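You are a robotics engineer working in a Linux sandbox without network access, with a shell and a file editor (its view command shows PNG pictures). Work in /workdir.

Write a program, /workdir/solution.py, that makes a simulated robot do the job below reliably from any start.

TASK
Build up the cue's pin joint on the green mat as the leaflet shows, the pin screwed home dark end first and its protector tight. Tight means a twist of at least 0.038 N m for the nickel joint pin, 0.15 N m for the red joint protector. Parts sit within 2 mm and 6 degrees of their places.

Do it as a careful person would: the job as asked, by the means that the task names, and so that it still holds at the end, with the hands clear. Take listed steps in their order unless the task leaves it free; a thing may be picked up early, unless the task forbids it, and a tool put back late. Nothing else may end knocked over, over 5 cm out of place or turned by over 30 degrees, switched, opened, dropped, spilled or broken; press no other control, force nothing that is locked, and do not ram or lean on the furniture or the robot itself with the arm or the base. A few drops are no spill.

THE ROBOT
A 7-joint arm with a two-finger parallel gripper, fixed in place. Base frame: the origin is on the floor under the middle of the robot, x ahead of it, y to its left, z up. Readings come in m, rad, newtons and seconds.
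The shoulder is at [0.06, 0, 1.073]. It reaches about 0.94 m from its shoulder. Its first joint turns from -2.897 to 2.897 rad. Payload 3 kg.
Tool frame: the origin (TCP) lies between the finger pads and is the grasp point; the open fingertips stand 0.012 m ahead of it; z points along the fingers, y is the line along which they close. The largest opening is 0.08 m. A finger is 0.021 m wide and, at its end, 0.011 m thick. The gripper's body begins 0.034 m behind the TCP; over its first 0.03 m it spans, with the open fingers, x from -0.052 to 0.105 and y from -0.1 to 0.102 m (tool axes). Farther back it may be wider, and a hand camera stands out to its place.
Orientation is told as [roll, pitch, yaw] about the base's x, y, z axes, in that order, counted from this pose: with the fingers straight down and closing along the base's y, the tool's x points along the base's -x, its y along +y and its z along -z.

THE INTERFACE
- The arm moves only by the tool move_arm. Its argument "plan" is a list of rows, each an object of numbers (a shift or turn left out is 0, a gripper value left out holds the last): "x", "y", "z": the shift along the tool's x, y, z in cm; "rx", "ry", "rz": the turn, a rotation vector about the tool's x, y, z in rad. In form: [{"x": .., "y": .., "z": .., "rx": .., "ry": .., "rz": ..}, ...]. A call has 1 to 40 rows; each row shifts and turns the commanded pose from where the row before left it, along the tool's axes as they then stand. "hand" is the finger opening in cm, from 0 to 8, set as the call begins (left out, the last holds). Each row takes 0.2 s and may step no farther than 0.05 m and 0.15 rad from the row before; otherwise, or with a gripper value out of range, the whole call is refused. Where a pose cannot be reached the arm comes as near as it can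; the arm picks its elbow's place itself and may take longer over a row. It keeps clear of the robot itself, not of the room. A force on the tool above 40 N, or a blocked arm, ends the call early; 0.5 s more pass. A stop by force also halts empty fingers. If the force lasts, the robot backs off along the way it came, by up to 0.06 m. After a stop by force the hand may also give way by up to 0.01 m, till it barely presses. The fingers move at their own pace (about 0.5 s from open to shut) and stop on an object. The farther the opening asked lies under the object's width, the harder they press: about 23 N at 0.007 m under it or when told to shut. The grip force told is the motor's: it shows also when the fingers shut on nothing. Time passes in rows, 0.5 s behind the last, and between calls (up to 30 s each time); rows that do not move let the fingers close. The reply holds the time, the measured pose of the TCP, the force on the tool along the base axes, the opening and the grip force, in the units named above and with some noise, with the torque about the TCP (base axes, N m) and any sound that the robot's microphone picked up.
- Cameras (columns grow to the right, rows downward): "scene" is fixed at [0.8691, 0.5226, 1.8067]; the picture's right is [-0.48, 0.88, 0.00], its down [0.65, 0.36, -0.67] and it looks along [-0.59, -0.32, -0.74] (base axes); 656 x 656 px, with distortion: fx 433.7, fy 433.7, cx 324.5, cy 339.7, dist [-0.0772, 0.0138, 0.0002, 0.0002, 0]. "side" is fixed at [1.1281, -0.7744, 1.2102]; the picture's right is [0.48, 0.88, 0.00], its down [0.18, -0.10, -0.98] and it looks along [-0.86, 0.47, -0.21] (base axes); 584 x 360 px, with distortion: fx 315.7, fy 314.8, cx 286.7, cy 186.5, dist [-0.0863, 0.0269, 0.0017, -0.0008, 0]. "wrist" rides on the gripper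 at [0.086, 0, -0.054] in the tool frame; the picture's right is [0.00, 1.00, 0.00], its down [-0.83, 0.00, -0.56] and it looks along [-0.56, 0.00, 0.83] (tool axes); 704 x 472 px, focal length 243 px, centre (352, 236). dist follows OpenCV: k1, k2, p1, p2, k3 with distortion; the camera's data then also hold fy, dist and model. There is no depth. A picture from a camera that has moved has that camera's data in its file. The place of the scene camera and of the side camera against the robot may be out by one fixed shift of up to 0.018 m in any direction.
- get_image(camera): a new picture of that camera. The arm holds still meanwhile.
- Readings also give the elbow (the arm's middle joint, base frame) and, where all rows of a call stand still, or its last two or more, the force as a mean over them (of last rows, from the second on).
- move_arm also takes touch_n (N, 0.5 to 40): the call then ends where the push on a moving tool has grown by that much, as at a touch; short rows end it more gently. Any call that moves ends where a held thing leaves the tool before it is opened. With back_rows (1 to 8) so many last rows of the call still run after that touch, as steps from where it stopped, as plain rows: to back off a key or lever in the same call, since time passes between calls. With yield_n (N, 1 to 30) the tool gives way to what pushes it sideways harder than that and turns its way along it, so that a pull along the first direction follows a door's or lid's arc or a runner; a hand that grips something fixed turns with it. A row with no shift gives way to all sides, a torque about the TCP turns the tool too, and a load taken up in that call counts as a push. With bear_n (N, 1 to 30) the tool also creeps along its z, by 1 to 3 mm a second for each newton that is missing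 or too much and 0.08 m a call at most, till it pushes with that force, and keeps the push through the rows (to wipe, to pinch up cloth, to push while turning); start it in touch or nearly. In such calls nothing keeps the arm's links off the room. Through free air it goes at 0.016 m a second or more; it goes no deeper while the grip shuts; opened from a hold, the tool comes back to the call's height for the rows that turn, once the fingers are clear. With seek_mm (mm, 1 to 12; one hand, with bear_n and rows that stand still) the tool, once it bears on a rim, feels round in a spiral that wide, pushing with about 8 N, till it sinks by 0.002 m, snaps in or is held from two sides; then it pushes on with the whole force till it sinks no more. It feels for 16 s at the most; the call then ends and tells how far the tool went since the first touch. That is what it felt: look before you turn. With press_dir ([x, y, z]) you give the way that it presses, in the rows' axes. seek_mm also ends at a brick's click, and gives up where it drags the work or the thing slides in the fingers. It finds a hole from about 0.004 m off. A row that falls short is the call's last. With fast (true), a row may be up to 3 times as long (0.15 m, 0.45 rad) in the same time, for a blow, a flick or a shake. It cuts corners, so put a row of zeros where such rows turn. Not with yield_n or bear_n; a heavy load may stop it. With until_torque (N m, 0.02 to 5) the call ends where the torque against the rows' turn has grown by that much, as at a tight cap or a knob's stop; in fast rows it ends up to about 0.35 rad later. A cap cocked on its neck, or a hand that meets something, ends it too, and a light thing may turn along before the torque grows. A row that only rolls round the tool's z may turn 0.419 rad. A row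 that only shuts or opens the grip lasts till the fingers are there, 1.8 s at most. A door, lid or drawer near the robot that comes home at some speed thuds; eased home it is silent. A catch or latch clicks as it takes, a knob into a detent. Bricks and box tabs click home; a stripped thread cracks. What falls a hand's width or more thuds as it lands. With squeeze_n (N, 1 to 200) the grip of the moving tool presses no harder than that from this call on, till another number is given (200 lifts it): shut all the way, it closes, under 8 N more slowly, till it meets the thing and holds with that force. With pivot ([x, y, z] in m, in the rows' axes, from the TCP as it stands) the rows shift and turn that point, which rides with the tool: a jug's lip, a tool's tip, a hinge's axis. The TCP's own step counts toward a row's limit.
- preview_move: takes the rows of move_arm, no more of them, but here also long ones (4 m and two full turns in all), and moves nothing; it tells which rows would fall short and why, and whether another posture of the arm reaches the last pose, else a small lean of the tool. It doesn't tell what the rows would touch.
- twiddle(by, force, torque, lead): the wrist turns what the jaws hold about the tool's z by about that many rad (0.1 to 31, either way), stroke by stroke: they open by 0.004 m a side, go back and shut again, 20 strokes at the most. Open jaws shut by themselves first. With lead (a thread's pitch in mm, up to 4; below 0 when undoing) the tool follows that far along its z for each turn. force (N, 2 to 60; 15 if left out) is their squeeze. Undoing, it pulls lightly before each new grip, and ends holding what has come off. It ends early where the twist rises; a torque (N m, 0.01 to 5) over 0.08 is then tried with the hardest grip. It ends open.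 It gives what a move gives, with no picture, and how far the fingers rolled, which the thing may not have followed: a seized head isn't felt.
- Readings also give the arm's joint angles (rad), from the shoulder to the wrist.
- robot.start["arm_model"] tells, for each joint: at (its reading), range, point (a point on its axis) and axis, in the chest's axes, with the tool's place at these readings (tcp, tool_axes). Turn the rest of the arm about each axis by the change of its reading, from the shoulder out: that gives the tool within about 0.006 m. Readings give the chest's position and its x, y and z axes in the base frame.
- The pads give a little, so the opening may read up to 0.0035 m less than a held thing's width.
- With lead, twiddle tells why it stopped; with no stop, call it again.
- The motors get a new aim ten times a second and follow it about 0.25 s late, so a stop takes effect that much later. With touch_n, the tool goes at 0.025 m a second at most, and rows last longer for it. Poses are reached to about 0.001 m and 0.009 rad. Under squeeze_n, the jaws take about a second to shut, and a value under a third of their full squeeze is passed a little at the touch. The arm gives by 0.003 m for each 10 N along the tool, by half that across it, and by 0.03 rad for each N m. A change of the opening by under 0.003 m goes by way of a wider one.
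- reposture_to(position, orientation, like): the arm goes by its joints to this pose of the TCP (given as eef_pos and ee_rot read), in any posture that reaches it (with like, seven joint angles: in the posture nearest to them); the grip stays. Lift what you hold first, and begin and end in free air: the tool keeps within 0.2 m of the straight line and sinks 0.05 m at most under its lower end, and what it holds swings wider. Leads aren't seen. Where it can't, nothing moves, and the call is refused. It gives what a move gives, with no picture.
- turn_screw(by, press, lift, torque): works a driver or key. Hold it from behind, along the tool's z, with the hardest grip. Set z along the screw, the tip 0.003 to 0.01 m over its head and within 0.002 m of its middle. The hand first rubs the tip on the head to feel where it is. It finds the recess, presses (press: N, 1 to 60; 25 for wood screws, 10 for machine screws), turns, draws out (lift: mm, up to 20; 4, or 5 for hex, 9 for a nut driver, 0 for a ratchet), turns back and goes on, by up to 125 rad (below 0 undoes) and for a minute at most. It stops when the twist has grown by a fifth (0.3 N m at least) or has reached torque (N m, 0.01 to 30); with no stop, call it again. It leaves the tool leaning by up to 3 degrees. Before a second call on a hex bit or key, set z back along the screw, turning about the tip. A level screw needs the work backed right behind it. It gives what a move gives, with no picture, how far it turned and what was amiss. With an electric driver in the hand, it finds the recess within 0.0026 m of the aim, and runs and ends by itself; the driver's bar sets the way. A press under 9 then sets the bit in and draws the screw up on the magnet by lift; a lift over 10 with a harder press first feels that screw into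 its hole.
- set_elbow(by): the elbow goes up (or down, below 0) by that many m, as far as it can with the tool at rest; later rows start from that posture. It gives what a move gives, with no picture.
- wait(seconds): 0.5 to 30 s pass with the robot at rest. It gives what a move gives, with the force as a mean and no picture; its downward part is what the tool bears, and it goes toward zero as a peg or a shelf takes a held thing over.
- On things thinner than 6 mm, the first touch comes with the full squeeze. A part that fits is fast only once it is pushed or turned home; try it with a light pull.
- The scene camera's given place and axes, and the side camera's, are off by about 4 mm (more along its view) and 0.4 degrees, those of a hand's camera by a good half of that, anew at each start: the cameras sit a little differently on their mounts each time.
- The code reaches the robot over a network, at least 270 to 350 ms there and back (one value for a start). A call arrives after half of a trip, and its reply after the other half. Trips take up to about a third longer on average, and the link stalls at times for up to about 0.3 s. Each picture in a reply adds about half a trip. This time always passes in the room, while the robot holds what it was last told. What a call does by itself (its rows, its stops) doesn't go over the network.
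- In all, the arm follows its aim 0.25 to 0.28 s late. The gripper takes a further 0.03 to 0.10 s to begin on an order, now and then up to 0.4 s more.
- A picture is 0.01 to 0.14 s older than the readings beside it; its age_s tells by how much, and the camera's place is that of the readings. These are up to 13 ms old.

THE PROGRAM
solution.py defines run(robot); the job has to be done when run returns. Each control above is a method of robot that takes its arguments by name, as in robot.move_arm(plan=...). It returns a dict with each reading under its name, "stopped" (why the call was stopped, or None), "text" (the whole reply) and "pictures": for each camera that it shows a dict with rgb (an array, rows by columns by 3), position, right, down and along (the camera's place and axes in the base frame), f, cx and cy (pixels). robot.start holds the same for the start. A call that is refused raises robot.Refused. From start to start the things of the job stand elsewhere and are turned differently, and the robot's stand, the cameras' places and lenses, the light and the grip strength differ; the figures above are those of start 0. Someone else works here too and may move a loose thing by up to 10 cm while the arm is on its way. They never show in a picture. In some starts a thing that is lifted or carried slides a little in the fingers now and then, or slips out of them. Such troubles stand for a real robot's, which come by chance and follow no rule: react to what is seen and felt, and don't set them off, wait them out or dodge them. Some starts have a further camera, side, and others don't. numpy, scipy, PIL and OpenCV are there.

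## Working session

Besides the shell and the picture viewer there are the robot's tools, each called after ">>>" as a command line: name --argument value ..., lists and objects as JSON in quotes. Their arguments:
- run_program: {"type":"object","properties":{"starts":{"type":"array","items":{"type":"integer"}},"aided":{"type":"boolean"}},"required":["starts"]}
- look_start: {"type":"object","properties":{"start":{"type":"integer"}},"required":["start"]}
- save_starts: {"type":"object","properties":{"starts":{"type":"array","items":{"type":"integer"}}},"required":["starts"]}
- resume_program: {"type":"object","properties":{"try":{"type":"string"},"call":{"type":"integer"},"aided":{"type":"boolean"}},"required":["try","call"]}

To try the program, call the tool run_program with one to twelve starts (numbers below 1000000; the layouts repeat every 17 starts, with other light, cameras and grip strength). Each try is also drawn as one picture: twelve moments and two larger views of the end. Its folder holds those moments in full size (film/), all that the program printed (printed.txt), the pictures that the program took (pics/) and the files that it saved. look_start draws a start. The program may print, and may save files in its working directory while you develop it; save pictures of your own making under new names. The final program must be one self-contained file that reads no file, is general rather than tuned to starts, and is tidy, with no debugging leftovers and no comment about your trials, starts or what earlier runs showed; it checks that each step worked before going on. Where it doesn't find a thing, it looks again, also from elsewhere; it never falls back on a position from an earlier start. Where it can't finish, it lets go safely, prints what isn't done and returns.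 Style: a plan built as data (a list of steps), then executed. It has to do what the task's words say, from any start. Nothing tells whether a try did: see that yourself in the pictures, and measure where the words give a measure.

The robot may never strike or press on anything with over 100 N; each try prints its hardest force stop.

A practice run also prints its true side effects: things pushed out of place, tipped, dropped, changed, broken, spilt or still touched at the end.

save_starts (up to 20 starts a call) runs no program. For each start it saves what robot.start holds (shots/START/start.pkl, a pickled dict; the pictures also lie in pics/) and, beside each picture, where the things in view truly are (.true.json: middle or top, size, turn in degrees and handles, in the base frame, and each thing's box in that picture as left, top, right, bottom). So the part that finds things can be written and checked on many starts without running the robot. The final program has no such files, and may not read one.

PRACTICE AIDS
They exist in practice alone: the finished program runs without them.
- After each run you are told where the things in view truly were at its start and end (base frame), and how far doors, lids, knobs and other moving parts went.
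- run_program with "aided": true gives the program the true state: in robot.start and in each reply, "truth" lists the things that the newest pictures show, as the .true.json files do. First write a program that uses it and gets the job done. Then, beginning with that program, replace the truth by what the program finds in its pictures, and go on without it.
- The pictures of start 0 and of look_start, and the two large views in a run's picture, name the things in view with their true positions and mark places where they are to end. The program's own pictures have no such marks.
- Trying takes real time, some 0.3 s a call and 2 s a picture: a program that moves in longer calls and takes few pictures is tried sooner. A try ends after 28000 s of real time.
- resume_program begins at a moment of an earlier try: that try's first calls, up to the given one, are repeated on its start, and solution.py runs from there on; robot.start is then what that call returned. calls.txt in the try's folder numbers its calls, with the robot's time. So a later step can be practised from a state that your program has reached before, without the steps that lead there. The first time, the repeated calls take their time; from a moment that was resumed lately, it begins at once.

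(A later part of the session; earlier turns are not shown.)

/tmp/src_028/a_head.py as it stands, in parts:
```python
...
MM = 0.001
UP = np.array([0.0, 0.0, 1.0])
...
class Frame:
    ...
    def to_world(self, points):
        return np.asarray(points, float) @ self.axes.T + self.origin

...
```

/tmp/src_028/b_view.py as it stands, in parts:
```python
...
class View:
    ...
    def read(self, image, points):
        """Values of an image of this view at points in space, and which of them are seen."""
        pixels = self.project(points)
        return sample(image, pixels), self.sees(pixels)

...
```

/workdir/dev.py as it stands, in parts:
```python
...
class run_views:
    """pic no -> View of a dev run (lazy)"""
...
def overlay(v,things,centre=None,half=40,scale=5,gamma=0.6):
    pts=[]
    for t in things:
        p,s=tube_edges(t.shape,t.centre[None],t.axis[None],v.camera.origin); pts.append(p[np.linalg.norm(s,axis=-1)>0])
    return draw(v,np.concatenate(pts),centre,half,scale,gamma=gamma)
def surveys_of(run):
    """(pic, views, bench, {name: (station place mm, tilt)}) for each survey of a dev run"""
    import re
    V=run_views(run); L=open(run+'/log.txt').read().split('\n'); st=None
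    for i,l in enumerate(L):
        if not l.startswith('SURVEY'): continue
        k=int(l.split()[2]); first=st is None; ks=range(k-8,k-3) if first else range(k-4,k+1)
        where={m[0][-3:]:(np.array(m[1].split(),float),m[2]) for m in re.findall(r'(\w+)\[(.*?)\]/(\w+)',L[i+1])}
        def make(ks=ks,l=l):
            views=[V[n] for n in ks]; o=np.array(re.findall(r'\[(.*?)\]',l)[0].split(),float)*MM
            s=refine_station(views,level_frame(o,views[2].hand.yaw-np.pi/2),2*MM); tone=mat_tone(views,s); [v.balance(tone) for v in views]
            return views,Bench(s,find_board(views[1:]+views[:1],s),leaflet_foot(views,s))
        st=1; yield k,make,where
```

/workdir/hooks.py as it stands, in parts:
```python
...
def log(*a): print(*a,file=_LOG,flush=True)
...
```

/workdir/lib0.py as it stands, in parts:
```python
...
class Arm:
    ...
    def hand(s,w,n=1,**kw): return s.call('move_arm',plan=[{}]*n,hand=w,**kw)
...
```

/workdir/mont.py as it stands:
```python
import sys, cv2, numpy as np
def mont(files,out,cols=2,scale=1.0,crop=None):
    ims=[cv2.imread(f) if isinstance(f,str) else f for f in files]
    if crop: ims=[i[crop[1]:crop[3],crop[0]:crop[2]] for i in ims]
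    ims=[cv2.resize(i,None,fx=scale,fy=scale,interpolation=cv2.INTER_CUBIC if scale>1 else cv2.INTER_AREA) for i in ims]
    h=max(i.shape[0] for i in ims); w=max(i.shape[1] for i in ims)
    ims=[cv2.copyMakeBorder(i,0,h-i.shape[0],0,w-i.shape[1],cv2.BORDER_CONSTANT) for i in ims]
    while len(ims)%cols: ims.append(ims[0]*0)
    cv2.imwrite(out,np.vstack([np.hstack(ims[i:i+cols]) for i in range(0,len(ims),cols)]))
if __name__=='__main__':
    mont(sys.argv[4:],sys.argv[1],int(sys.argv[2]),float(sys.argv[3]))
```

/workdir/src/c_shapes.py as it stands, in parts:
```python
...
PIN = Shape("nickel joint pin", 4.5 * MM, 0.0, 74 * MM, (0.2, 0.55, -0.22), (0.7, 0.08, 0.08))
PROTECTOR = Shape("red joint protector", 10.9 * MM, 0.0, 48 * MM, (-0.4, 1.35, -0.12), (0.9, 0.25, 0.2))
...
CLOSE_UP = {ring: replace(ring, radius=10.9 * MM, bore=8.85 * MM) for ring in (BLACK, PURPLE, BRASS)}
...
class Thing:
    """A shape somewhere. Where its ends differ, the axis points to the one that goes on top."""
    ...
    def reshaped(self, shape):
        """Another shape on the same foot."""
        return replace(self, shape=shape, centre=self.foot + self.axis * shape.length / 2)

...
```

>>> run_program --starts '[70,77,79,80]' --aided true

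```text
start 70: the program ran to its end; ended at 2755 s after 989 calls; force stops 0; side effects: none; picture: runs/030_start70/film.png
truly, at the start (base frame, m): black joint ring middle [0.41, 0.553, 0.742], turned 86.0 degrees; brass joint ring middle [0.314, 0.456, 0.742], turned -157.0 degrees; cream joint collar middle [0.505, 0.442, 0.748], turned -117.0 degrees; nickel joint pin middle [0.471, 0.503, 0.788], turned 0.0 degrees; red joint protector middle [0.303, 0.563, 0.764], turned 129.0 degrees; joint parts board middle [0.39, 0.503, 0.755], turned 0.0 degrees
truly, at the end (base frame, m): black joint ring middle [0.39, 0.653, 0.794], turned -4.0 degrees; purple stitch ring middle [0.39, 0.653, 0.799], turned 56.0 degrees; brass joint ring middle [0.39, 0.653, 0.804], turned -59.0 degrees; cream joint collar middle [0.39, 0.653, 0.814], turned -129.0 degrees; red joint protector middle [0.39, 0.653, 0.847], turned -14.0 degrees; joint parts board middle [0.39, 0.503, 0.755], turned 0.0 degrees; pin joint leaflet middle [0.317, 0.823, 0.873], turned -10.0 degrees; cream butt cap middle [0.71, 0.633, 0.872], turned 0.0 degrees; blue chalk box middle [0.14, 0.528, 0.751], turned 8.0 degrees; green tip tin middle [0.14, 0.623, 0.748], turned -6.0 degrees; cracked sleeve middle [0.71, 0.633, 0.818], turned 0.0 degrees; white mailer right inner wall middle [0.038, 0.55, 0.741], turned to 0.0 degrees (shut 90.0, open 0.0)
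truly, parts that move: white mailer right inner wall turns from 90 (shut) to 0 (open) degrees: 0 at the start, 0 to 0 on the way, 0 at the end; white mailer right wall top turns from 90 (shut) to 0 (open) degrees: 0 at the start, 0 to 0 on the way, 0 at the end; white mailer right outer wall turns from 90 (shut) to 0 (open) degrees: -0 at the start, -0 to -0 on the way, -0 at the end; white mailer right front ear turns from 90 (shut) to 0 (open) degrees: -0 at the start, -0 to -0 on the way, -0 at the end; white mailer right back ear turns from 90 (shut) to 0 (open) degrees: 0 at the start, 0 to 0 on the way, 0 at the end; white mailer right lid wing turns from 90 (shut) to 0 (open) degrees: 0 at the start, 0 to 0 on the way, 0 at the end; white mailer front wall turns from 90 (shut) to 0 (open) degrees: 0 at the start, 0 to 0 on the way, 0 at the end; white mailer back wall turns from 90 (shut) to 0 (open) degrees: -0 at the start, -0 to -0 on the way, -0 at the end
put on the black joint ring: DROPPED at [ -6. -41.  87.]
put on the black joint ring: the black joint ring is not to be seen
put on the purple stitch ring: the purple stitch ring is no longer where it was
put on the brass joint ring: DROPPED at [ -1. -49.  87.]
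put on the brass joint ring: the brass joint ring is not to be seen
put on the cream collar: DROPPED at [139. -13.  63.]
put on the cream collar: the cream joint collar is not to be seen
put in the pin, dark end first: DROPPED at [143. -19.  69.]
put in the pin, dark end first: the hand met something on its way down
put in the pin, dark end first: the hand met something on its way down
put in the pin, dark end first: the hand met something on its way down
put in the pin, dark end first: a move was stopped (stopped in row 27: the held thing left the tool; the commanded pose is now the measured one)
put in the pin, dark end first: the hand did not get to its goal
put on the protector: DROPPED at [-140.  -12.   61.]
put on the protector: a move was stopped (stopped in row 15: the held thing left the tool; the commanded pose is now the measured one)
put on the protector: the hand met something on its way down
put on the protector: the red joint protector sticks
let go: a move was stopped (stopped in row 19: the held thing left the tool; the commanded pose is now the measured one)
put on the protector: a move was stopped (stopped in row 12: the held thing left the tool; the commanded pose is now the measured one)
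The pin joint is built.

start 77: the program ran to its end; ended at 2592 s after 976 calls; force stops 0; side effects: none; picture: runs/030_start77/film.png
truly, at the start (base frame, m): black joint ring middle [0.136, 0.51, 0.742], turned -132.0 degrees; purple stitch ring middle [0.232, 0.664, 0.743], turned 151.0 degrees; brass joint ring middle [0.146, 0.665, 0.742], turned 147.0 degrees; cream joint collar middle [0.45, 0.667, 0.748], turned -84.0 degrees; nickel joint pin middle [0.391, 0.585, 0.788], turned -4.0 degrees; red joint protector middle [0.258, 0.507, 0.764], turned -90.0 degrees; white mailer right front ear middle [-0.138, 0.567, 0.741], turned to -0.0 degrees (shut 90.0, open 0.0); blue chalk box middle [0.04, 0.628, 0.751], turned 8.0 degrees; white mailer right inner wall middle [-0.062, 0.65, 0.741], turned to 0.0 degrees (shut 90.0, open 0.0); white mailer right wall top middle [-0.095, 0.65, 0.741], turned to 0.0 degrees (shut 90.0, open 0.0); white mailer right outer wall middle [-0.128, 0.65, 0.741], turned to -0.0 degrees (shut 90.0, open 0.0); white mailer front wall middle [-0.245, 0.566, 0.741], turned to 0.0 degrees (shut 90.0, open 0.0); green tip tin middle [0.04, 0.723, 0.748], turned -6.0 degrees; white mailer middle [-0.245, 0.65, 0.741], turned 0.0 degrees; white mailer right back ear middle [-0.138, 0.733, 0.741], turned to 0.0 degrees (shut 90.0, open 0.0)
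truly, at the end (base frame, m): black joint ring middle [0.29, 0.753, 0.794], turned -120.0 degrees; purple stitch ring middle [0.29, 0.753, 0.799], turned -123.0 degrees; brass joint ring middle [0.29, 0.753, 0.804], turned -179.0 degrees; cream joint collar middle [0.29, 0.753, 0.814], turned -36.0 degrees; nickel joint pin middle [0.29, 0.753, 0.822], turned -168.0 degrees; red joint protector middle [0.29, 0.753, 0.847], turned 73.0 degrees; joint parts board middle [0.31, 0.591, 0.755], turned -4.0 degrees; pin joint leaflet middle [0.226, 0.932, 0.873], turned 18.0 degrees; screw-in bumper middle [0.61, 0.733, 0.875], turned 0.0 degrees; cream butt cap middle [0.61, 0.733, 0.872], turned 0.0 degrees; blue chalk box middle [0.04, 0.628, 0.751], turned 8.0 degrees; green tip tin middle [0.04, 0.723, 0.748], turned -6.0 degrees; cracked sleeve middle [0.61, 0.733, 0.818], turned 0.0 degrees; white mailer right inner wall middle [-0.062, 0.65, 0.741], turned to 0.0 degrees (shut 90.0, open 0.0)
truly, parts that move: white mailer right front ear turns from 90 (shut) to 0 (open) degrees: -0 at the start, -0 to -0 on the way, -0 at the end; white mailer right inner wall turns from 90 (shut) to 0 (open) degrees: 0 at the start, 0 to 0 on the way, 0 at the end; white mailer right wall top turns from 90 (shut) to 0 (open) degrees: 0 at the start, 0 to 0 on the way, 0 at the end; white mailer right outer wall turns from 90 (shut) to 0 (open) degrees: -0 at the start, -0 to -0 on the way, -0 at the end; white mailer front wall turns from 90 (shut) to 0 (open) degrees: 0 at the start, 0 to 0 on the way, 0 at the end; white mailer right back ear turns from 90 (shut) to 0 (open) degrees: 0 at the start, 0 to 0 on the way, 0 at the end; white mailer right lid wing turns from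 90 (shut) to 0 (open) degrees: 0 at the start, 0 to 0 on the way, 0 at the end; white mailer back wall turns from 90 (shut) to 0 (open) degrees: -0 at the start, -0 to -0 on the way, -0 at the end
put on the black joint ring: DROPPED at [ 12. -47.  87.]
put on the black joint ring: the black joint ring is not to be seen
put on the black joint ring: the black joint ring is not to be seen
put on the purple stitch ring: the purple stitch ring is not to be seen
put on the brass joint ring: DROPPED at [ -2. -50.  87.]
put on the brass joint ring: the brass joint ring does not go on
put on the cream collar: DROPPED at [140. -55.  64.]
put on the cream collar: the cream joint collar is not to be seen
put in the pin, dark end first: DROPPED at [143. -56.  69.]
put in the pin, dark end first: the nickel joint pin is not seen on the cue
put in the pin, dark end first: the nickel joint pin is not to be seen
put on the protector: DROPPED at [139. -33.  61.]
put on the protector: the hand did not get to its goal
The pin joint is built.

start 79: the program ran to its end; ended at 1287 s after 481 calls; force stops 0; side effects: none; picture: runs/030_start79/film.png
truly, at the start (base frame, m): brass joint ring middle [0.218, 0.548, 0.742], turned -174.0 degrees; cream joint collar middle [0.274, 0.682, 0.748], turned 35.0 degrees; nickel joint pin middle [0.321, 0.603, 0.788], turned 0.0 degrees; red joint protector middle [0.328, 0.724, 0.764], turned 166.0 degrees
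truly, at the end (base frame, m): cream joint collar middle [0.088, 0.745, 0.748], turned 34.0 degrees; nickel joint pin middle [0.101, 0.733, 0.745], turned -58.0 degrees; red joint protector middle [0.328, 0.724, 0.764], turned 166.0 degrees; green tip tin middle [-0.01, 0.723, 0.748], turned -6.0 degrees; pin joint leaflet middle [0.192, 0.929, 0.873], turned -5.0 degrees; blue chalk box middle [-0.01, 0.628, 0.751], turned 8.0 degrees; joint parts board middle [0.238, 0.603, 0.755], turned 0.0 degrees; white mailer right inner wall middle [-0.112, 0.65, 0.741], turned to 0.0 degrees (shut 90.0, open 0.0); white mailer right wall top middle [-0.145, 0.65, 0.741], turned to 0.0 degrees (shut 90.0, open 0.0); white mailer right back ear middle [-0.188, 0.733, 0.741], turned to 0.0 degrees (shut 90.0, open 0.0); white mailer right outer wall middle [-0.178, 0.65, 0.741], turned to -0.0 degrees (shut 90.0, open 0.0); white mailer right lid wing middle [-0.194, 0.819, 0.741], turned to 0.0 degrees (shut 90.0, open 0.0); white mailer right front ear middle [-0.188, 0.567, 0.741], turned to -0.0 degrees (shut 90.0, open 0.0); white mailer back wall middle [-0.295, 0.735, 0.741], turned to -0.0 degrees (shut 90.0, open 0.0); white mailer lid middle [-0.295, 0.818, 0.741], turned to -0.0 degrees (shut 90.0, open 0.0); white mailer middle [-0.295, 0.65, 0.741], turned 0.0 degrees
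truly, parts that move: white mailer right inner wall turns from 90 (shut) to 0 (open) degrees: 0 at the start, 0 to 0 on the way, 0 at the end; white mailer right wall top turns from 90 (shut) to 0 (open) degrees: 0 at the start, 0 to 0 on the way, 0 at the end; white mailer right outer wall turns from 90 (shut) to 0 (open) degrees: -0 at the start, -0 to -0 on the way, -0 at the end; white mailer right front ear turns from 90 (shut) to 0 (open) degrees: -0 at the start, -0 to -0 on the way, -0 at the end; white mailer right back ear turns from 90 (shut) to 0 (open) degrees: 0 at the start, 0 to 0 on the way, 0 at the end; white mailer right lid wing turns from 90 (shut) to 0 (open) degrees: 0 at the start, 0 to 0 on the way, 0 at the end; white mailer front wall turns from 90 (shut) to 0 (open) degrees: 0 at the start, 0 to 0 on the way, 0 at the end; white mailer back wall turns from 90 (shut) to 0 (open) degrees: -0 at the start, -0 to -0 on the way, -0 at the end
put on the black joint ring: DROPPED at [-20. -48.  88.]
put on the brass joint ring: DROPPED at [ 14. -48.  88.]
put on the brass joint ring: the brass joint ring is not to be seen
put on the cream collar: DROPPED at [-136.  -14.   62.]
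put in the pin, dark end first: DROPPED at [-140.  -17.   70.]
put in the pin, dark end first: the hand met something on its way down
put in the pin, dark end first: the nickel joint pin is not to be seen
put in the pin, dark end first: the nickel joint pin is not to be seen
put in the pin, dark end first: the nickel joint pin is no longer where it was
put in the pin, dark end first: the hand met something on its way down
put in the pin, dark end first: the hand met something on its way down
Not done: put in the pin, dark end first; screw the pin home; tighten the pin; put on the protector; screw the protector home; tighten the protector; take the hand away

start 80: the program ran to its end; ended at 1804 s after 605 calls; force stops 0; side effects: none; picture: runs/030_start80/film.png
truly, at the start (base frame, m): black joint ring middle [0.468, 0.431, 0.742], turned 111.0 degrees; purple stitch ring middle [0.212, 0.429, 0.743], turned 2.0 degrees; brass joint ring middle [0.42, 0.572, 0.742], turned 102.0 degrees; cream joint collar middle [0.34, 0.48, 0.758], turned 105.0 degrees; nickel joint pin middle [0.464, 0.508, 0.788], turned -1.0 degrees; red joint protector middle [0.519, 0.624, 0.764], turned -21.0 degrees; blue chalk box middle [0.14, 0.528, 0.751], turned 8.0 degrees; green tip tin middle [0.14, 0.623, 0.748], turned -6.0 degrees; joint parts board middle [0.383, 0.509, 0.755], turned -1.0 degrees; white mailer right inner wall middle [0.038, 0.55, 0.741], turned to 0.0 degrees (shut 90.0, open 0.0); white mailer right outer wall middle [-0.028, 0.55, 0.741], turned to -0.0 degrees (shut 90.0, open 0.0); white mailer right front ear middle [-0.038, 0.467, 0.741], turned to -0.0 degrees (shut 90.0, open 0.0); white mailer right back ear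 middle [-0.038, 0.633, 0.741], turned to 0.0 degrees (shut 90.0, open 0.0)
truly, at the end (base frame, m): purple stitch ring middle [0.39, 0.653, 0.799], turned 41.0 degrees; brass joint ring middle [0.39, 0.653, 0.804], turned -79.0 degrees; cream joint collar middle [0.39, 0.653, 0.814], turned 106.0 degrees; red joint protector middle [0.39, 0.653, 0.847], turned 94.0 degrees; joint parts board middle [0.384, 0.508, 0.755], turned -1.0 degrees; screw-in bumper middle [0.71, 0.633, 0.875], turned 0.0 degrees; cream butt cap middle [0.71, 0.633, 0.872], turned 0.0 degrees; blue chalk box middle [0.14, 0.528, 0.751], turned 8.0 degrees; cracked sleeve middle [0.71, 0.633, 0.818], turned 0.0 degrees; green tip tin middle [0.14, 0.623, 0.748], turned -6.0 degrees; pin joint leaflet middle [0.321, 0.889, 0.873], turned -18.0 degrees; white mailer right inner wall middle [0.038, 0.55, 0.741], turned to 0.0 degrees (shut 90.0, open 0.0)
truly, parts that move: white mailer right inner wall turns from 90 (shut) to 0 (open) degrees: 0 at the start, 0 to 0 on the way, 0 at the end; white mailer right outer wall turns from 90 (shut) to 0 (open) degrees: -0 at the start, -0 to -0 on the way, -0 at the end; white mailer right front ear turns from 90 (shut) to 0 (open) degrees: -0 at the start, -0 to -0 on the way, -0 at the end; white mailer right back ear turns from 90 (shut) to 0 (open) degrees: 0 at the start, 0 to 0 on the way, 0 at the end; white mailer right wall top turns from 90 (shut) to 0 (open) degrees: 0 at the start, 0 to 0 on the way, 0 at the end; white mailer right lid wing turns from 90 (shut) to 0 (open) degrees: 0 at the start, 0 to 0 on the way, 0 at the end; white mailer front wall turns from 90 (shut) to 0 (open) degrees: 0 at the start, 0 to 0 on the way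, 0 at the end; white mailer back wall turns from 90 (shut) to 0 (open) degrees: -0 at the start, -0 to -0 on the way, -0 at the end
put on the black joint ring: DROPPED at [ 13. -48.  88.]
put on the black joint ring: the black joint ring is not to be seen
put on the black joint ring: the fingertips do not get down beside the black joint ring
put on the brass joint ring: DROPPED at [ 20. -46.  87.]
put on the brass joint ring: the brass joint ring is not to be seen
put on the cream collar: DROPPED at [-140.  -13.   63.]
put on the cream collar: the cream joint collar is not to be seen
put in the pin, dark end first: DROPPED at [-136.  -18.   68.]
put on the protector: DROPPED at [140. -12.  61.]
The pin joint is built.
```

```bash
cd /workdir; python summ.py 030 | sed 's/!!the //g; s/joint //g; s/@WHERE /@/g'
```

```text
030_start70:
  black sc0.75 e0.8 room2.1 dn0.0 !!DROPPED at [ -6. -41.  87.]
  black AF0.02 @bla[ -5 -44 2]/0 sc0.63 e1.0 SLIDE [ 15.3 -37.    0. ] lean -29 room 1.8 sc0.16 e41.1 black ring is not to be seen
  black AF0.02 @bla[ -5 -44 2]/0 sc0.78 e23.0 dn1.6 h(-0.3 -1.3) s2:-0.5 AT0.40
  purpl sc0.74 e0.7 purple stitch ring is no longer where it was
  purpl AF0.06 @pur[-177 -31 3]/0 sc0.70 e0.6 dn-0.8 h(-1.1 0.0) s2:0.4 AT0.34
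  brass sc0.78 e0.4 dn0.5 !!DROPPED at [ -1. -49.  87.]
  brass AF0.05 @bra[ 5 -45 2]/0 sc0.82 e1.3 SLIDE [-15.3 -37.    0. ] lean -29 room 4.5 sc0.18 e19.2 brass ring is not to be seen
  brass AF0.03 @bra[ 1 -56 2]/180 sc0.78 e0.7 room0.3 dn-0.4 h(0.8 -0.6) s2:-0.0 AT0.22
  cream sc0.78 e0.7 dn0.9 !!DROPPED at [139. -13.  63.]
  cream AF0.11 @cre[144 -1 8]/0 sc0.78 e1.6 SLIDE [ 15.3 -37.    0. ] lean 14 room 5.0 sc0.21 e17.6 cream collar is not to be seen
  cream AF0.03 @cre[147 -16 8]/0 sc0.77 e1.2 lean9 dn0.9 h(-0.7 0.1) m(-1.5 0.5) m(-0.1 -0.0) m(1.0 -0.1) s2:0.1 AT0.23
  pin sc0.49 e1.4 !!DROPPED at [143. -19.  69.]
  pin C0.23/-3.5 @nic[147 -29 5]/90 sc0.68 tilt90/90 e1.3 dark1.08 dark0.06 MK hand met something on its way down
  pin C0.22/-4.2 @nic[147 -29 5]/90 sc0.68 tilt90/90 e0.8 dark0.92 dark-0.02 MK hand met something on its way down
  pin C0.18/-1.5 @nic[147 -29 5]/90 sc0.68 tilt90/90 e1.2 dark1.03 dark-0.04 MK hand met something on its way down
  pin C0.19/-2.9 @nic[147 -29 5]/90 sc0.69 tilt90/90 e1.1 dark1.06 dark-0.05 lean16 dn0.4 <<#515 heard: thud | stopped in row 27: the held thing left the >> !!a move was stopped (stopped in row 27: the held thing left the tool; t
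  pin C0.23/-2.5 @nic[ 66 -93 5]/90 sc0.67 tilt90/90 e1.5 dark1.01 dark-0.01 lean24 room0.3 dn-0.2 h(-5.2 -6.3) m(0.4 -0.2) m(0.8 0.6) m(-0.1 0.8) m(-1.6 -0.8) m(0.3 -0.2) h(-7.7 -9.9) m(-0.1 1.0) m(-2.5 -0.7) m(2.5 0.1) m(1.0 0.2) m(-2.0 -0.2) hand did not get to its goal SETDOWN dn1.3
  pin C0.19/-3.0 sc0.68 tilt90/90 e0.7 dark0.80 dark0.07 lean16 dn1.2 h(-0.3 -1.6) m(0.5 -0.2) s2:0.6 C0.50/9.2 scr C0.47/-0.6 tig C0.47/-1.6
  prote sc0.78 e1.1 !!DROPPED at [-140.  -12.   61.]
  prote C0.20/2.8 @red[-139 -26 11]/90 sc0.76 tilt90/90 e0.9 dark0.51 dark0.04 MK dn-1.3 SETDOWN !!a move was stopped (stopped in row 15: the held thing left the tool; t
  prote C0.21/1.7 @red[-137 -19 11]/90 sc0.78 tilt90/90 e0.8 dark0.19 dark0.04 MK dn0.6 SETDOWN dn0.2 sc0.79 tilt90/90 e0.9 dark0.32 dark0.16 lean16 dn0.6 h(16.1 -5.0) hand met something on its way down SETDOWN dn0.2
  prote C0.19/3.1 sc0.76 tilt90/89 e0.7 dark0.36 dark0.05 lean24 room3.6 dn0.2 h(7.6 -0.2) s2:6.8 s2:6.8 s4:6.8 s8:6.8 red protector sticks SETDOWN <<#855 heard: thud | stopped in row 19: the held thing left the >> !!a move was stopped (stopped in row 19: the held thing left the tool; t
  prote C0.22/2.6 @red[-15 -68 11]/90 sc0.78 tilt90/90 e1.1 dark0.45 dark0.11 MK dn-0.2 SETDOWN dn-0.4 sc0.78 tilt90/90 e1.0 dark0.24 dark0.11 lean-18 dn0.1 <<#916 heard: thud | stopped in row 12: the held thing left the >> !!a move was stopped (stopped in row 12: the held thing left the tool; t
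  prote C0.23/1.5 @red[-144 -75 11]/90 sc0.78 tilt90/90 e0.6 dark0.23 dark0.06 lean16 dn-0.3 h(-0.5 0.2) s2:-0.4 C0.71/7.9 scr C0.69/-2.4 tig C0.70/-2.3 DONE real 2702 cpu 207 mb 261
030_start77:
  black sc0.61 e1.1 dn0.2 !!DROPPED at [ 12. -47.  87.]
  black AF0.02 @bla[ 20 -44 3]/0 sc0.61 e1.4 SLIDE [-40.  -0.   0.] lean -43 room 5.0 sc0.22 e19.0 black ring is not to be seen
  black AF0.04 @bla[ 3 -43 3]/0 sc0.54 e1.4 SLIDE [-37.  -15.3   0. ] lean -43 room 4.3 sc0.22 e19.7 black ring is not to be seen
  black AF0.02 @bla[-18 -51 3]/0 sc0.73 e1.2 room0.5 dn0.2 h(-1.1 -1.0) m(-1.8 0.1) s2:0.8 AT0.35
  purpl sc0.05 e73.2 sc0.06 e74.0 sc0.05 e74.5 purple stitch ring is not to be seen
  purpl @pur[-79 -20 4]/0 sc0.68 e0.8 dn0.5 h(-3.5 1.6) m(-3.2 1.4) s2:1.6 AT0.36
  brass sc0.81 e0.8 dn1.6 !!DROPPED at [ -2. -50.  87.]
  brass AF0.03 @bra[ -2 -50 3]/0 sc0.76 e1.1 SLIDE [-37.  -15.3   0. ] lean -43 room 5.0 sc0.79 e0.9 dn0.4 h(-0.4 -0.3) m(-2.4 0.3) m(3.4 -0.8) m(-2.4 0.4) m(-2.3 -0.0) m(4.1 0.6) h(-1.9 0.6) m(-2.0 0.0) m(-2.1 0.0) m(4.4 0.7) m(-0.7 1.6) m(-1.0 -0.5) h(2.4 -1.0) m(2.7 -0.3) m(-2.3 -0.3) m(2.5 -0.7) m(-5.6 0.1) m(4.7 0.5) brass ring does not go on SETDOWN dn-0.2
  brass AF0.03 sc0.80 e1.1 dn-0.5 h(-2.0 0.2) s2:0.2 AT0.22
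  cream sc0.78 e1.4 dn0.7 !!DROPPED at [140. -55.  64.]
  cream AF0.05 @cre[141 -42 9]/0 sc0.72 e1.2 SLIDE [ 15.3 -37.    0. ] lean 14 room 5.0 sc0.16 e18.0 cream collar is not to be seen
  cream AF0.04 @cre[142 -52 9]/0 sc0.73 e0.7 lean9 dn0.3 h(-1.3 0.5) m(-1.2 -0.4) m(-0.8 0.5) m(0.3 0.4) s2:1.7 AT0.52
  pin sc0.50 e2.3 !!DROPPED at [143. -56.  69.]
  pin C0.25/-3.7 @nic[147 -68 6]/90 sc0.68 tilt90/90 e1.2 dark0.85 dark-0.02 MK dn1.1 SETDOWN dn1.4 sc0.67 tilt90/90 e1.6 dark0.87 dark0.03 lean24 dn1.0 h(-3.2 -7.0) m(-1.8 -0.0) m(-0.3 -0.1) m(0.1 0.9) m(-0.5 -0.5) m(0.9 -0.2) h(-5.6 -9.9) m(0.2 -0.9) m(-1.4 -0.1) m(1.4 -0.2) m(-0.7 1.6) m(-0.6 -1.5) h(-4.6 -12.7) m(-0.1 0.3) s2:-6.2 C0.25/-3.2 nickel pin is not seen on the cue
  pin C0.21/4.6 @nic[17 0 67]/0 nickel pin is not to be seen
  pin C0.21/4.6 @nic[17 0 67]/0 sc0.50 e3.1 room-0.2 h(0.4 -0.8) s2:0.5 C0.41/9.4 scr C0.43/-1.3 tig C0.41/-0.7
  prote sc0.70 e0.9 !!DROPPED at [139. -33.  61.]
  prote C0.18/-2.3 @red[135 -47 12]/90 sc0.77 tilt90/90 e1.5 dark0.16 dark0.05 MK lean-11 dn0.5 SETDOWN sc0.77 tilt90/90 e1.4 dark0.16 dark0.05 lean16 dn-0.2 h(10.4 -0.1) m(-2.0 -0.4) m(-1.7 0.2) m(-2.1 -0.2) m(-4.2 0.1) m(-3.0 0.8) hand did not get to its goal SETDOWN dn-1.9
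  prote C0.15/4.9 sc0.76 tilt90/90 e2.2 dark0.16 dark0.05 lean-18 dn1.5 h(-3.0 3.0) m(-8.7 0.7) m(-2.1 -0.2) m(0.2 1.0) m(-1.6 0.5) m(-0.5 -2.1) h(1.3 -0.5) s2:-1.0 C0.71/8.2 scr C0.71/-2.6 tig C0.71/-1.8 DONE real 2731 cpu 200 mb 260
030_start79:
  black sc0.76 e1.3 dn1.3 !!DROPPED at [-20. -48.  88.]
  black AF0.03 @bla[-14 -52 3]/0 sc0.77 e1.6 SLIDE [-28.3 -28.3   0. ] lean -29 room 5.0 sc0.77 e2.0 dn0.6 h(-0.5 2.2) s2:0.3 AT0.40
  purpl sc0.73 e1.5 dn2.0 h(-1.5 -0.1) m(-1.6 0.2) s2:2.0 AT0.39
  brass sc0.83 e1.3 dn0.5 !!DROPPED at [ 14. -48.  88.]
  brass AF0.04 @bra[ 17 -43 3]/0 sc0.62 e1.3 SLIDE [-28.3 -28.3   0. ] lean -43 room 1.6 sc0.16 e19.2 brass ring is not to be seen
  brass AF0.03 @bra[ 3 -56 3]/0 sc0.83 e1.5 room1.5 dn0.0 h(-2.3 2.4) s2:0.9 AT0.24
  cream sc0.77 e1.7 dn0.2 !!DROPPED at [-136.  -14.   62.]
  cream AT0.24
  pin sc0.54 e2.4 !!DROPPED at [-140.  -17.   70.]
  pin C0.22/6.1 @nic[-118 8 6]/90 sc0.66 tilt90/90 e2.4 dark0.77 dark-0.04 MK lean-11 room3.3 hand met something on its way down
  pin C0.23/13.9 @nic[-117 8 6]/90 sc0.71 tilt90/90 e2.2 dark0.95 dark0.07 MK room3.0 dn1.2 SETDOWN sc0.36 tilt90/91 e18.1 nickel pin is not to be seen
  pin C0.23/13.9 @nic[-140 -11 22]/91 sc0.30 tilt90/91 e457.4 sc0.31 tilt90/91 e461.8 nickel pin is not to be seen
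  pin C0.22/14.0 @nic[-140 -11 22]/91 sc0.07 tilt90/91 e398.1 sc0.43 tilt90/91 e17.7 dark0.52 dark0.11 lean16 nickel pin is no longer where it was
  pin C0.22/8.9 @nic[-140 -11 22]/91 sc0.43 tilt90/91 e17.7 dark0.63 dark0.21 lean-18 hand met something on its way down
  pin C0.24/0.1 @nic[-139 -20 6]/90 sc0.69 tilt90/90 e2.0 dark0.85 dark-0.03 MK hand met something on its way down !!put in the pin, dark end first; screw the pin home; tighten the pin; p real 1219 cpu 128 mb 261
030_start80:
  black sc0.68 e1.2 dn0.7 !!DROPPED at [ 13. -48.  88.]
  black AF0.02 @bla[ 17 -47 3]/0 sc0.63 e1.6 SLIDE [-28.3 -28.3   0. ] lean -14 room 1.7 sc0.05 e34.8 black ring is not to be seen
  black AF0.02 @bla[ 15 -50 3]/0 sc0.66 e1.3 room0.2 dn3.1 fingertips do not get down beside the black ring
  black AF0.02 @bla[ 15 -50 3]/0 sc0.71 e1.1 room-0.6 dn2.0 h(-0.9 -0.7) s2:1.6 AT0.33
  purpl sc0.66 e1.4 dn2.3 h(-1.0 1.0) s2:0.7 AT0.31
  brass sc0.78 e1.3 dn1.2 !!DROPPED at [ 20. -46.  87.]
  brass AF0.03 @bra[ 21 -52 3]/0 sc0.77 e1.3 SLIDE [-28.3 -28.3   0. ] lean -14 room 5.0 sc0.16 e18.0 brass ring is not to be seen
  brass AF0.03 @bra[ 12 -61 3]/0 sc0.73 e2.4 dn-0.0 h(-2.2 1.8) m(-1.7 -0.1) s2:2.1 s2:2.0 AT0.21
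  cream sc0.68 e1.2 dn1.8 !!DROPPED at [-140.  -13.   63.]
  cream AF0.05 @cre[-140 -1 9]/0 sc0.75 e1.1 SLIDE [-15.3 -37.    0. ] lean -14 room 5.0 sc0.16 tilt19/90 e7.7 cream collar is not to be seen
  cream AF0.03 @cre[-150 -18 12]/90 sc0.68 tilt90/90 e0.9 lean24 room3.6 dn1.4 h(-1.3 -0.5) s2:4.8 s2:5.0 s4:4.6 s8:3.2 AT0.48
  pin sc0.45 e2.2 !!DROPPED at [-136.  -18.   68.]
  pin C0.19/-2.6 @nic[-131 -30 6]/90 sc0.66 tilt90/90 e1.7 dark1.00 dark-0.13 MK dn1.4 SETDOWN dn1.1 sc0.66 tilt90/90 e1.6 dark0.85 dark0.04 lean16 dn0.1 h(0.1 -0.7) s2:0.8 C0.42/8.4 scr C0.44/0.3 tig C0.43/0.3
  prote sc0.73 e1.1 !!DROPPED at [140. -12.  61.]
  prote C0.16/3.8 @red[134 -26 12]/90 sc0.76 tilt90/90 e1.3 dark0.16 dark0.13 MK dn1.1 SETDOWN dn-0.6 sc0.75 tilt90/90 e1.3 dark0.23 dark0.14 lean16 dn0.8 h(0.0 -1.0) s2:0.3 C0.69/8.2 scr C0.67/-1.2 tig C0.65/-1.8 DONE real 1732 cpu 141 mb 260
```

```bash
cd /workdir && f() { grep -n -v "^   [a-z]" runs/030_start$1/log.txt | cut -c1-185; }; f 70 | grep -n "POSE.*lean 24" | head -3; f 70 | awk '/POSE.*lean 24/{c++} c==1' | head -48
```

```text
563:610:  POSE [461.5 557.8 755.4]  yaw 1.91 lean 24 w 16 low 1 cost 6.0 room 0.3
900:950:  POSE [246.9 657.9 755.4]  yaw 0.47 lean 24 w 36 low 1 cost 0.3 room 3.6
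610:  POSE [461.5 557.8 755.4]  yaw 1.91 lean 24 w 16 low 1 cost 6.0 room 0.3
611:    #540 mv3 hand=1.6 t1419 p 479.8 552.0 900.5 r 0.00 0.00 2.87 F 0.1 0.1 -0.1 M 0.01 w 15.6 g 0 
612:    #541 mv11 t1422 p 461.4 559.3 905.1 r 0.00 -0.42 2.87 F -0.1 -0.1 -0.0 M -0.02 w 15.6 g 0 
613:    #542 mv31 touch_n=3 t1429 p 459.0 559.2 784.6 r 0.00 -0.42 2.87 F 0.3 0.6 -0.3 M 0.00 w 15.6 g 0 
614:  ONE pic 154 nickel [452.5 560.3 744.3] tilt 90 sc 0.65 err [-3.5  0.3 -0.7] ttilt 90 moved [-2.2  0.5  0. ]
615:    #544 mv8 touch_n=3 t1432 p 461.3 558.9 759.6 r 0.00 -0.42 2.85 F 0.0 -0.1 -0.1 M 0.00 w 15.6 g 0 
616:    #545 mv22 touch_n=1.5 t1436 p 461.0 557.9 755.2 r 0.00 -0.42 2.85 F 0.8 0.2 0.5 M -0.01 w 15.6 g 0 stopped in row 18: TOUCH
617:    #546 mv4 bear_n=1.5 t1438 p 460.9 558.1 755.2 r 0.00 -0.42 2.85 F -0.4 -0.5 1.6 M 0.03 w 15.6 g 0 
618:    #547 mv6 t1440 p 460.9 558.1 755.2 r 0.00 -0.42 2.85 F -0.1 -0.5 0.3 M 0.02 w 15.6 g 0 
619:  DOWN -0.2
620:    #548 mv3 hand=0 t1442 p 460.9 558.1 755.4 r 0.00 -0.42 2.85 F -0.1 -0.1 0.7 M -0.01 w 7.2 g 42 
621:    #549 mv12 t1445 p 462.3 559.2 885.6 r 0.00 -0.42 2.85 F -0.1 -0.4 -0.7 M -0.02 w 7.2 g 42 
622:  HELD [-1.9 -0.  13.1] pitch -65.9
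623:  POSE [378.6 653.  838.3]  yaw 2.02 lean -66 w 19 low 0 cost 0.4 room 5.0
624:    #551 mv22 t1451 p 377.6 654.9 909.0 r -0.01 1.15 3.14 F -0.2 0.9 -0.6 M 0.00 w 7.2 g 42 
625:  ONE pic 155 pin's [380.2 652.4 875.5] tilt 0 sc 0.58 moved [-7.6 -2.4 -0. ]
626:  ONE pic 155 pin's [380.7 652.6 870.7] tilt 0 sc 0.60 moved [-7.1 -2.2 -4.8]
627:  HELD [-5.1  0.   6.1] pitch -65.9
628:  TRUE in hand [ 0.1 -0.1 12.4] tilt 0 centre [0.389, 0.655, 0.904]
629:    #553 mv9 touch_n=3 t1454 p 385.3 652.0 880.0 r -0.01 1.15 3.14 F -0.2 0.1 -0.7 M 0.00 w 7.8 g 42 
630:    #554 mv2 t1455 p 385.3 652.0 879.8 r -0.01 1.15 3.14 F -0.5 0.2 0.0 M 0.00 w 7.8 g 42 
631:    #555 mv16 touch_n=1.5 t1458 p 386.0 654.3 865.2 r -0.01 1.15 3.14 F 0.3 0.5 0.7 M -0.01 w 7.8 g 42 stopped in row 11: TOUCH
632:    #556 mv10 bear_n=2 yield_n=1 t1461 p 385.6 652.3 866.3 r -0.01 1.15 3.14 F -0.2 0.3 1.5 M -0.03 w 7.8 g 42 
633:  SINK 2 over rest 28.0
634:  MISS pic 156 [ 0.4 -0.2] held [-6.1  0.   6.7]
635:    #558 mv3 t1463 p 386.5 652.9 871.6 r -0.01 1.15 3.14 F -0.5 0.4 -0.9 M -0.02 w 7.8 g 42 
636:  OFFER nickel [0. 0.] False
637:    #559 mv2 t1464 p 386.5 653.0 871.7 r -0.01 1.15 3.14 F -0.2 -0.3 0.8 M 0.02 w 7.8 g 42 
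638:    #560 mv12 touch_n=1.5 t1467 p 386.8 653.3 866.2 r -0.01 1.15 3.14 F 0.1 0.4 0.9 M 0.00 w 7.8 g 42 stopped in row 7: TOUCH
639:    #561 mv10 bear_n=2 yield_n=1 t1470 p 385.8 651.7 866.3 r -0.01 1.15 3.13 F -0.1 -0.1 1.6 M -0.01 w 7.8 g 42 
640:  SINK 2 over rest 26.8
641:  MISS pic 157 [0.8 0.6] held [-5.1 -0.   6.1]
642:    #563 mv4 t1472 p 385.5 653.2 872.7 r -0.01 1.15 3.14 F 0.4 0.1 -0.3 M 0.02 w 7.8 g 42 
643:  OFFER nickel [0. 0.] False
644:    #564 mv2 t1473 p 386.9 653.5 873.2 r 0.01 1.15 -3.13 F 0.4 0.6 -1.0 M 0.02 w 7.8 g 42 
645:    #565 mv13 touch_n=1.5 t1476 p 386.2 651.3 865.8 r 0.01 1.15 -3.13 F -0.1 -0.5 -0.6 M 0.00 w 7.8 g 42 stopped in row 8: TOUCH
646:    #566 mv10 bear_n=2 yield_n=1 t1478 p 386.1 651.2 865.8 r 0.01 1.15 -3.13 F 0.1 -0.1 1.5 M 0.02 w 7.8 g 42 
647:  SINK 2 over rest 27.4
648:  MISS pic 158 [-0.1  0.8] held [-6.   0.   6.7]
649:    #568 mv3 t1480 p 386.6 653.2 872.4 r 0.01 1.15 -3.13 F -0.5 0.9 0.0 M 0.02 w 7.8 g 42 
650:  OFFER nickel [0. 0.] False
651:    #569 mv2 t1482 p 386.8 651.9 873.3 r -0.01 1.16 3.13 F 0.1 -0.5 -0.9 M 0.00 w 7.8 g 42 
652:    #570 mv12 touch_n=1.5 t1484 p 387.5 653.9 865.8 r -0.01 1.15 3.13 F -0.5 -0.8 -0.1 M 0.05 w 7.8 g 42 stopped in row 8: TOUCH
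653:    #571 mv10 bear_n=2 yield_n=1 t1487 p 387.4 653.9 865.8 r -0.01 1.16 3.13 F -0.2 -0.2 1.4 M 0.02 w 7.8 g 42 
654:  SINK 2 over rest 26.4
655:  MISS pic 159 [-1.6 -0.8] held [-4.9 -0.   6. ]
656:    #573 mv4 t1489 p 387.4 652.1 873.1 r -0.01 1.15 3.13 F -0.7 -0.2 0.2 M -0.03 w 7.8 g 42 
657:  OFFER nickel [-1.  0.] False
```

```bash
cd /workdir && grep -h -B3 "TRUE in hand" runs/030_start{70,77,80}/log.txt runs/029_start73/log.txt| grep -B2 -A1 "pitch \(-6\|4\|5\|-7\)" | cut -c1-150; cat > /tmp/hv.py <<'EOF'
exec(open('/workdir/dev.py').read())
import re
ims=[]
for run in ('030_start70','030_start77'):
    V=run_views('runs/'+run); L=open('runs/'+run+'/log.txt').read().split('\n')
    for i,l in enumerate(L):
        if 'TRUE in hand' in l and abs(float(L[i-1].split()[-1]))>40:
            k=int(L[i-2].split()[2]); v=V[k]; c=np.array(re.findall(r'\[(.*?)\]',l)[0].split(),float)*MM; sh=PIN if 'pin' in L[i-2] else PROTECTOR
            t=Thing(sh,v.hand.to_world(c),UP); im=overlay(v,[t.reshaped(CLOSE_UP[sh])],t.centre,half=95,scale=2); cv2.putText(im,'%s %d %s'%(run[-2:],k,L[i-1].split()[-1]),(5,20),0,.6,(255,255,0),2); ims.append(im)
ims+=[ims[0]*0]*(-len(ims)%4)
cv2.imwrite('v/held.png',np.vstack([np.hstack(ims[i:i+4]) for i in range(0,len(ims),4)]))
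EOF
python /tmp/hv.py
```

```text
  ONE pic 155 pin's [380.2 652.4 875.5] tilt 0 sc 0.58 moved [-7.6 -2.4 -0. ]
  ONE pic 155 pin's [380.7 652.6 870.7] tilt 0 sc 0.60 moved [-7.1 -2.2 -4.8]
  HELD [-5.1  0.   6.1] pitch -65.9
  TRUE in hand [ 0.1 -0.1 12.4] tilt 0 centre [0.389, 0.655, 0.904]
--
  ONE pic 161 pin's [384.2 652.5 869.9] tilt 0 sc 0.56 moved [-4.2 -1.2  0. ]
  ONE pic 161 pin's [384.2 652.5 870.5] tilt 0 sc 0.56 moved [-4.2 -1.2  0.5]
  HELD [-8.3  0.   3.3] pitch -65.9
  TRUE in hand [-0.6  0.2 13.2] tilt 0 centre [0.397, 0.654, 0.9]
--
  ONE pic 172 pin's [389.9 652.9 869.6] tilt 0 sc 0.54 moved [-1.5  0.1 -0. ]
  ONE pic 172 pin's [390.3 652.9 868.2] tilt 0 sc 0.55 moved [-1.1  0.2 -1.5]
  HELD [-8.4 -0.  11.4] pitch -74.5
  TRUE in hand [-8.1  0.  13. ] tilt 0 centre [0.392, 0.653, 0.895]
--
  ONE pic 212 red [393.1 651.  918.8] tilt 0 sc 0.32 err [-0.9 -1.  -6.2] ttilt 1 moved [ 1.9 -0.3  0. ]
  ONE pic 212 red [393.6 650.9 932.2] tilt 0 sc 0.52 err [-0.4 -1.1  7.2] ttilt 1 moved [ 2.4 -0.3 13.4]
  HELD [16.9  0.   1.8] pitch -74.5
  TRUE in hand [ 0.8 -0.6  6.8] tilt 1 centre [0.394, 0.652, 0.925]
--
  ONE pic 218 red [393.8 651.9 907.9] tilt 0 sc 0.38 err [  5.8  -2.1 -10.1] ttilt 0 moved [ 4.6 -1.6  0. ]
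  ONE pic 218 red [391.  652.8 915.9] tilt 0 sc 0.60 err [ 3.  -1.2 -2.1] ttilt 0 moved [ 1.7 -0.6  8. ]
  HELD [7.8 0.  3.8] pitch -65.9
  TRUE in hand [0.2 0.7 4. ] tilt 0 centre [0.388, 0.654, 0.918]
--
  ONE pic 244 red [390.9 653.3 915.9] tilt 0 sc 0.31 err [-0.1 -1.7 -9.1] ttilt 1 moved [ 0.4 -0.5 -0. ]
  ONE pic 244 red [390.5 653.5 913.8] tilt 0 sc 0.30 err [ -0.5  -1.5 -11.2] ttilt 1 moved [-0.  -0.3 -2.1]
  HELD [-0.4  0.   4.6] pitch -74.5
  TRUE in hand [ 0.1 -0.8  4.4] tilt 1 centre [0.391, 0.655, 0.925]
--
  ONE pic 153 pin's [282.2 753.  865.5] tilt 0 sc 0.52 moved [-7.2  2.4  0. ]
  ONE pic 153 pin's [282.3 753.  864.9] tilt 0 sc 0.52 moved [-7.2  2.4 -0.6]
  HELD [-8.5 -0.   8.1] pitch -65.9
  TRUE in hand [-5.3 -0.4 15.1] tilt 0 centre [0.29, 0.751, 0.892]
--
  ONE pic 159 pin's [284.7 753.4 866. ] tilt 0 sc 0.56 moved [-4.9  3.   0. ]
  ONE pic 159 pin's [285.  753.3 863.1] tilt 0 sc 0.56 moved [-4.7  2.9 -2.9]
  HELD [-12.1  -0.    4.6] pitch -65.9
  TRUE in hand [-6.5  0.2 14.5] tilt 0 centre [0.297, 0.751, 0.893]
--
  ONE pic 165 pin's [285.6 754.2 870.1] tilt 0 sc 0.63 moved [-2.1  1.5  0. ]
  ONE pic 165 pin's [286.  754.1 864.1] tilt 0 sc 0.67 moved [-1.7  1.4 -6. ]
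  HELD [-11.2  -0.    1.6] pitch -65.9
  TRUE in hand [-6.6 -0.1 14.3] tilt 0 centre [0.3, 0.753, 0.895]
--
  ONE pic 210 red [293.5 750.8 919.6] tilt 0 sc 0.27 err [-0.5 -1.2 -7.4] ttilt 0 moved [-0.  -1.4  0. ]
  ONE pic 210 red [296.8 751.8 927.3] tilt 0 sc 0.52 err [ 2.8 -0.2  0.3] ttilt 0 moved [ 3.3 -0.5  7.7]
  HELD [7.8 0.  5.2] pitch -74.5
  TRUE in hand [-2.6 -0.2  5.3] tilt 0 centre [0.294, 0.752, 0.927]
--
  ONE pic 95 cream [389.  652.3 902.3] tilt 0 sc 0.57 err [-1.  -0.7 -0.7] ttilt 179 moved [-0.2  0.1 -0. ]
  ONE pic 95 cream [388.8 652.3 903.9] tilt 0 sc 0.58 err [-1.2 -0.7  0.9] ttilt 179 moved [-0.5  0.1  1.7]
  HELD [-0.6  0.   4.6] pitch -65.9
  TRUE in hand [ 0.7 -1.4  5.1] tilt 179 centre [0.39, 0.653, 0.903]
--
  ONE pic 114 pin's [389.5 653.3 871.8] tilt 0 sc 0.42 moved [-1.4  0.4  0. ]
  ONE pic 114 pin's [390.1 653.2 869.4] tilt 0 sc 0.43 moved [-0.8  0.3 -2.4]
  HELD [-6.5 -0.  10.9] pitch -74.5
  TRUE in hand [-6.6 -0.3 11.6] tilt 0 centre [0.39, 0.653, 0.898]
--
  ONE pic 138 red [388.1 651.1 916.3] tilt 0 sc 0.34 err [-0.9 -0.9 -8.7] ttilt 0 moved [-0.6  0.1  0. ]
  ONE pic 138 red [388.2 651.2 914.8] tilt 0 sc 0.35 err [ -0.8  -0.8 -10.2] ttilt 0 moved [-0.5  0.2 -1.5]
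  HELD [-0.7 -0.   3.6] pitch -74.5
  TRUE in hand [-0.7 -0.8  4.6] tilt 0 centre [0.389, 0.652, 0.925]
--
  ONE pic 90 pin's [386.7 650.9 874.6] tilt 0 sc 0.67 moved [-1.9 -0.1  0. ]
  ONE pic 90 pin's [386.7 650.8 874.5] tilt 0 sc 0.67 moved [-1.9 -0.1 -0. ]
  HELD [-5.   0.  10.1] pitch -74.5
  TRUE in hand [-3.1 -0.5 12.4] tilt 0 centre [0.39, 0.652, 0.901]
```

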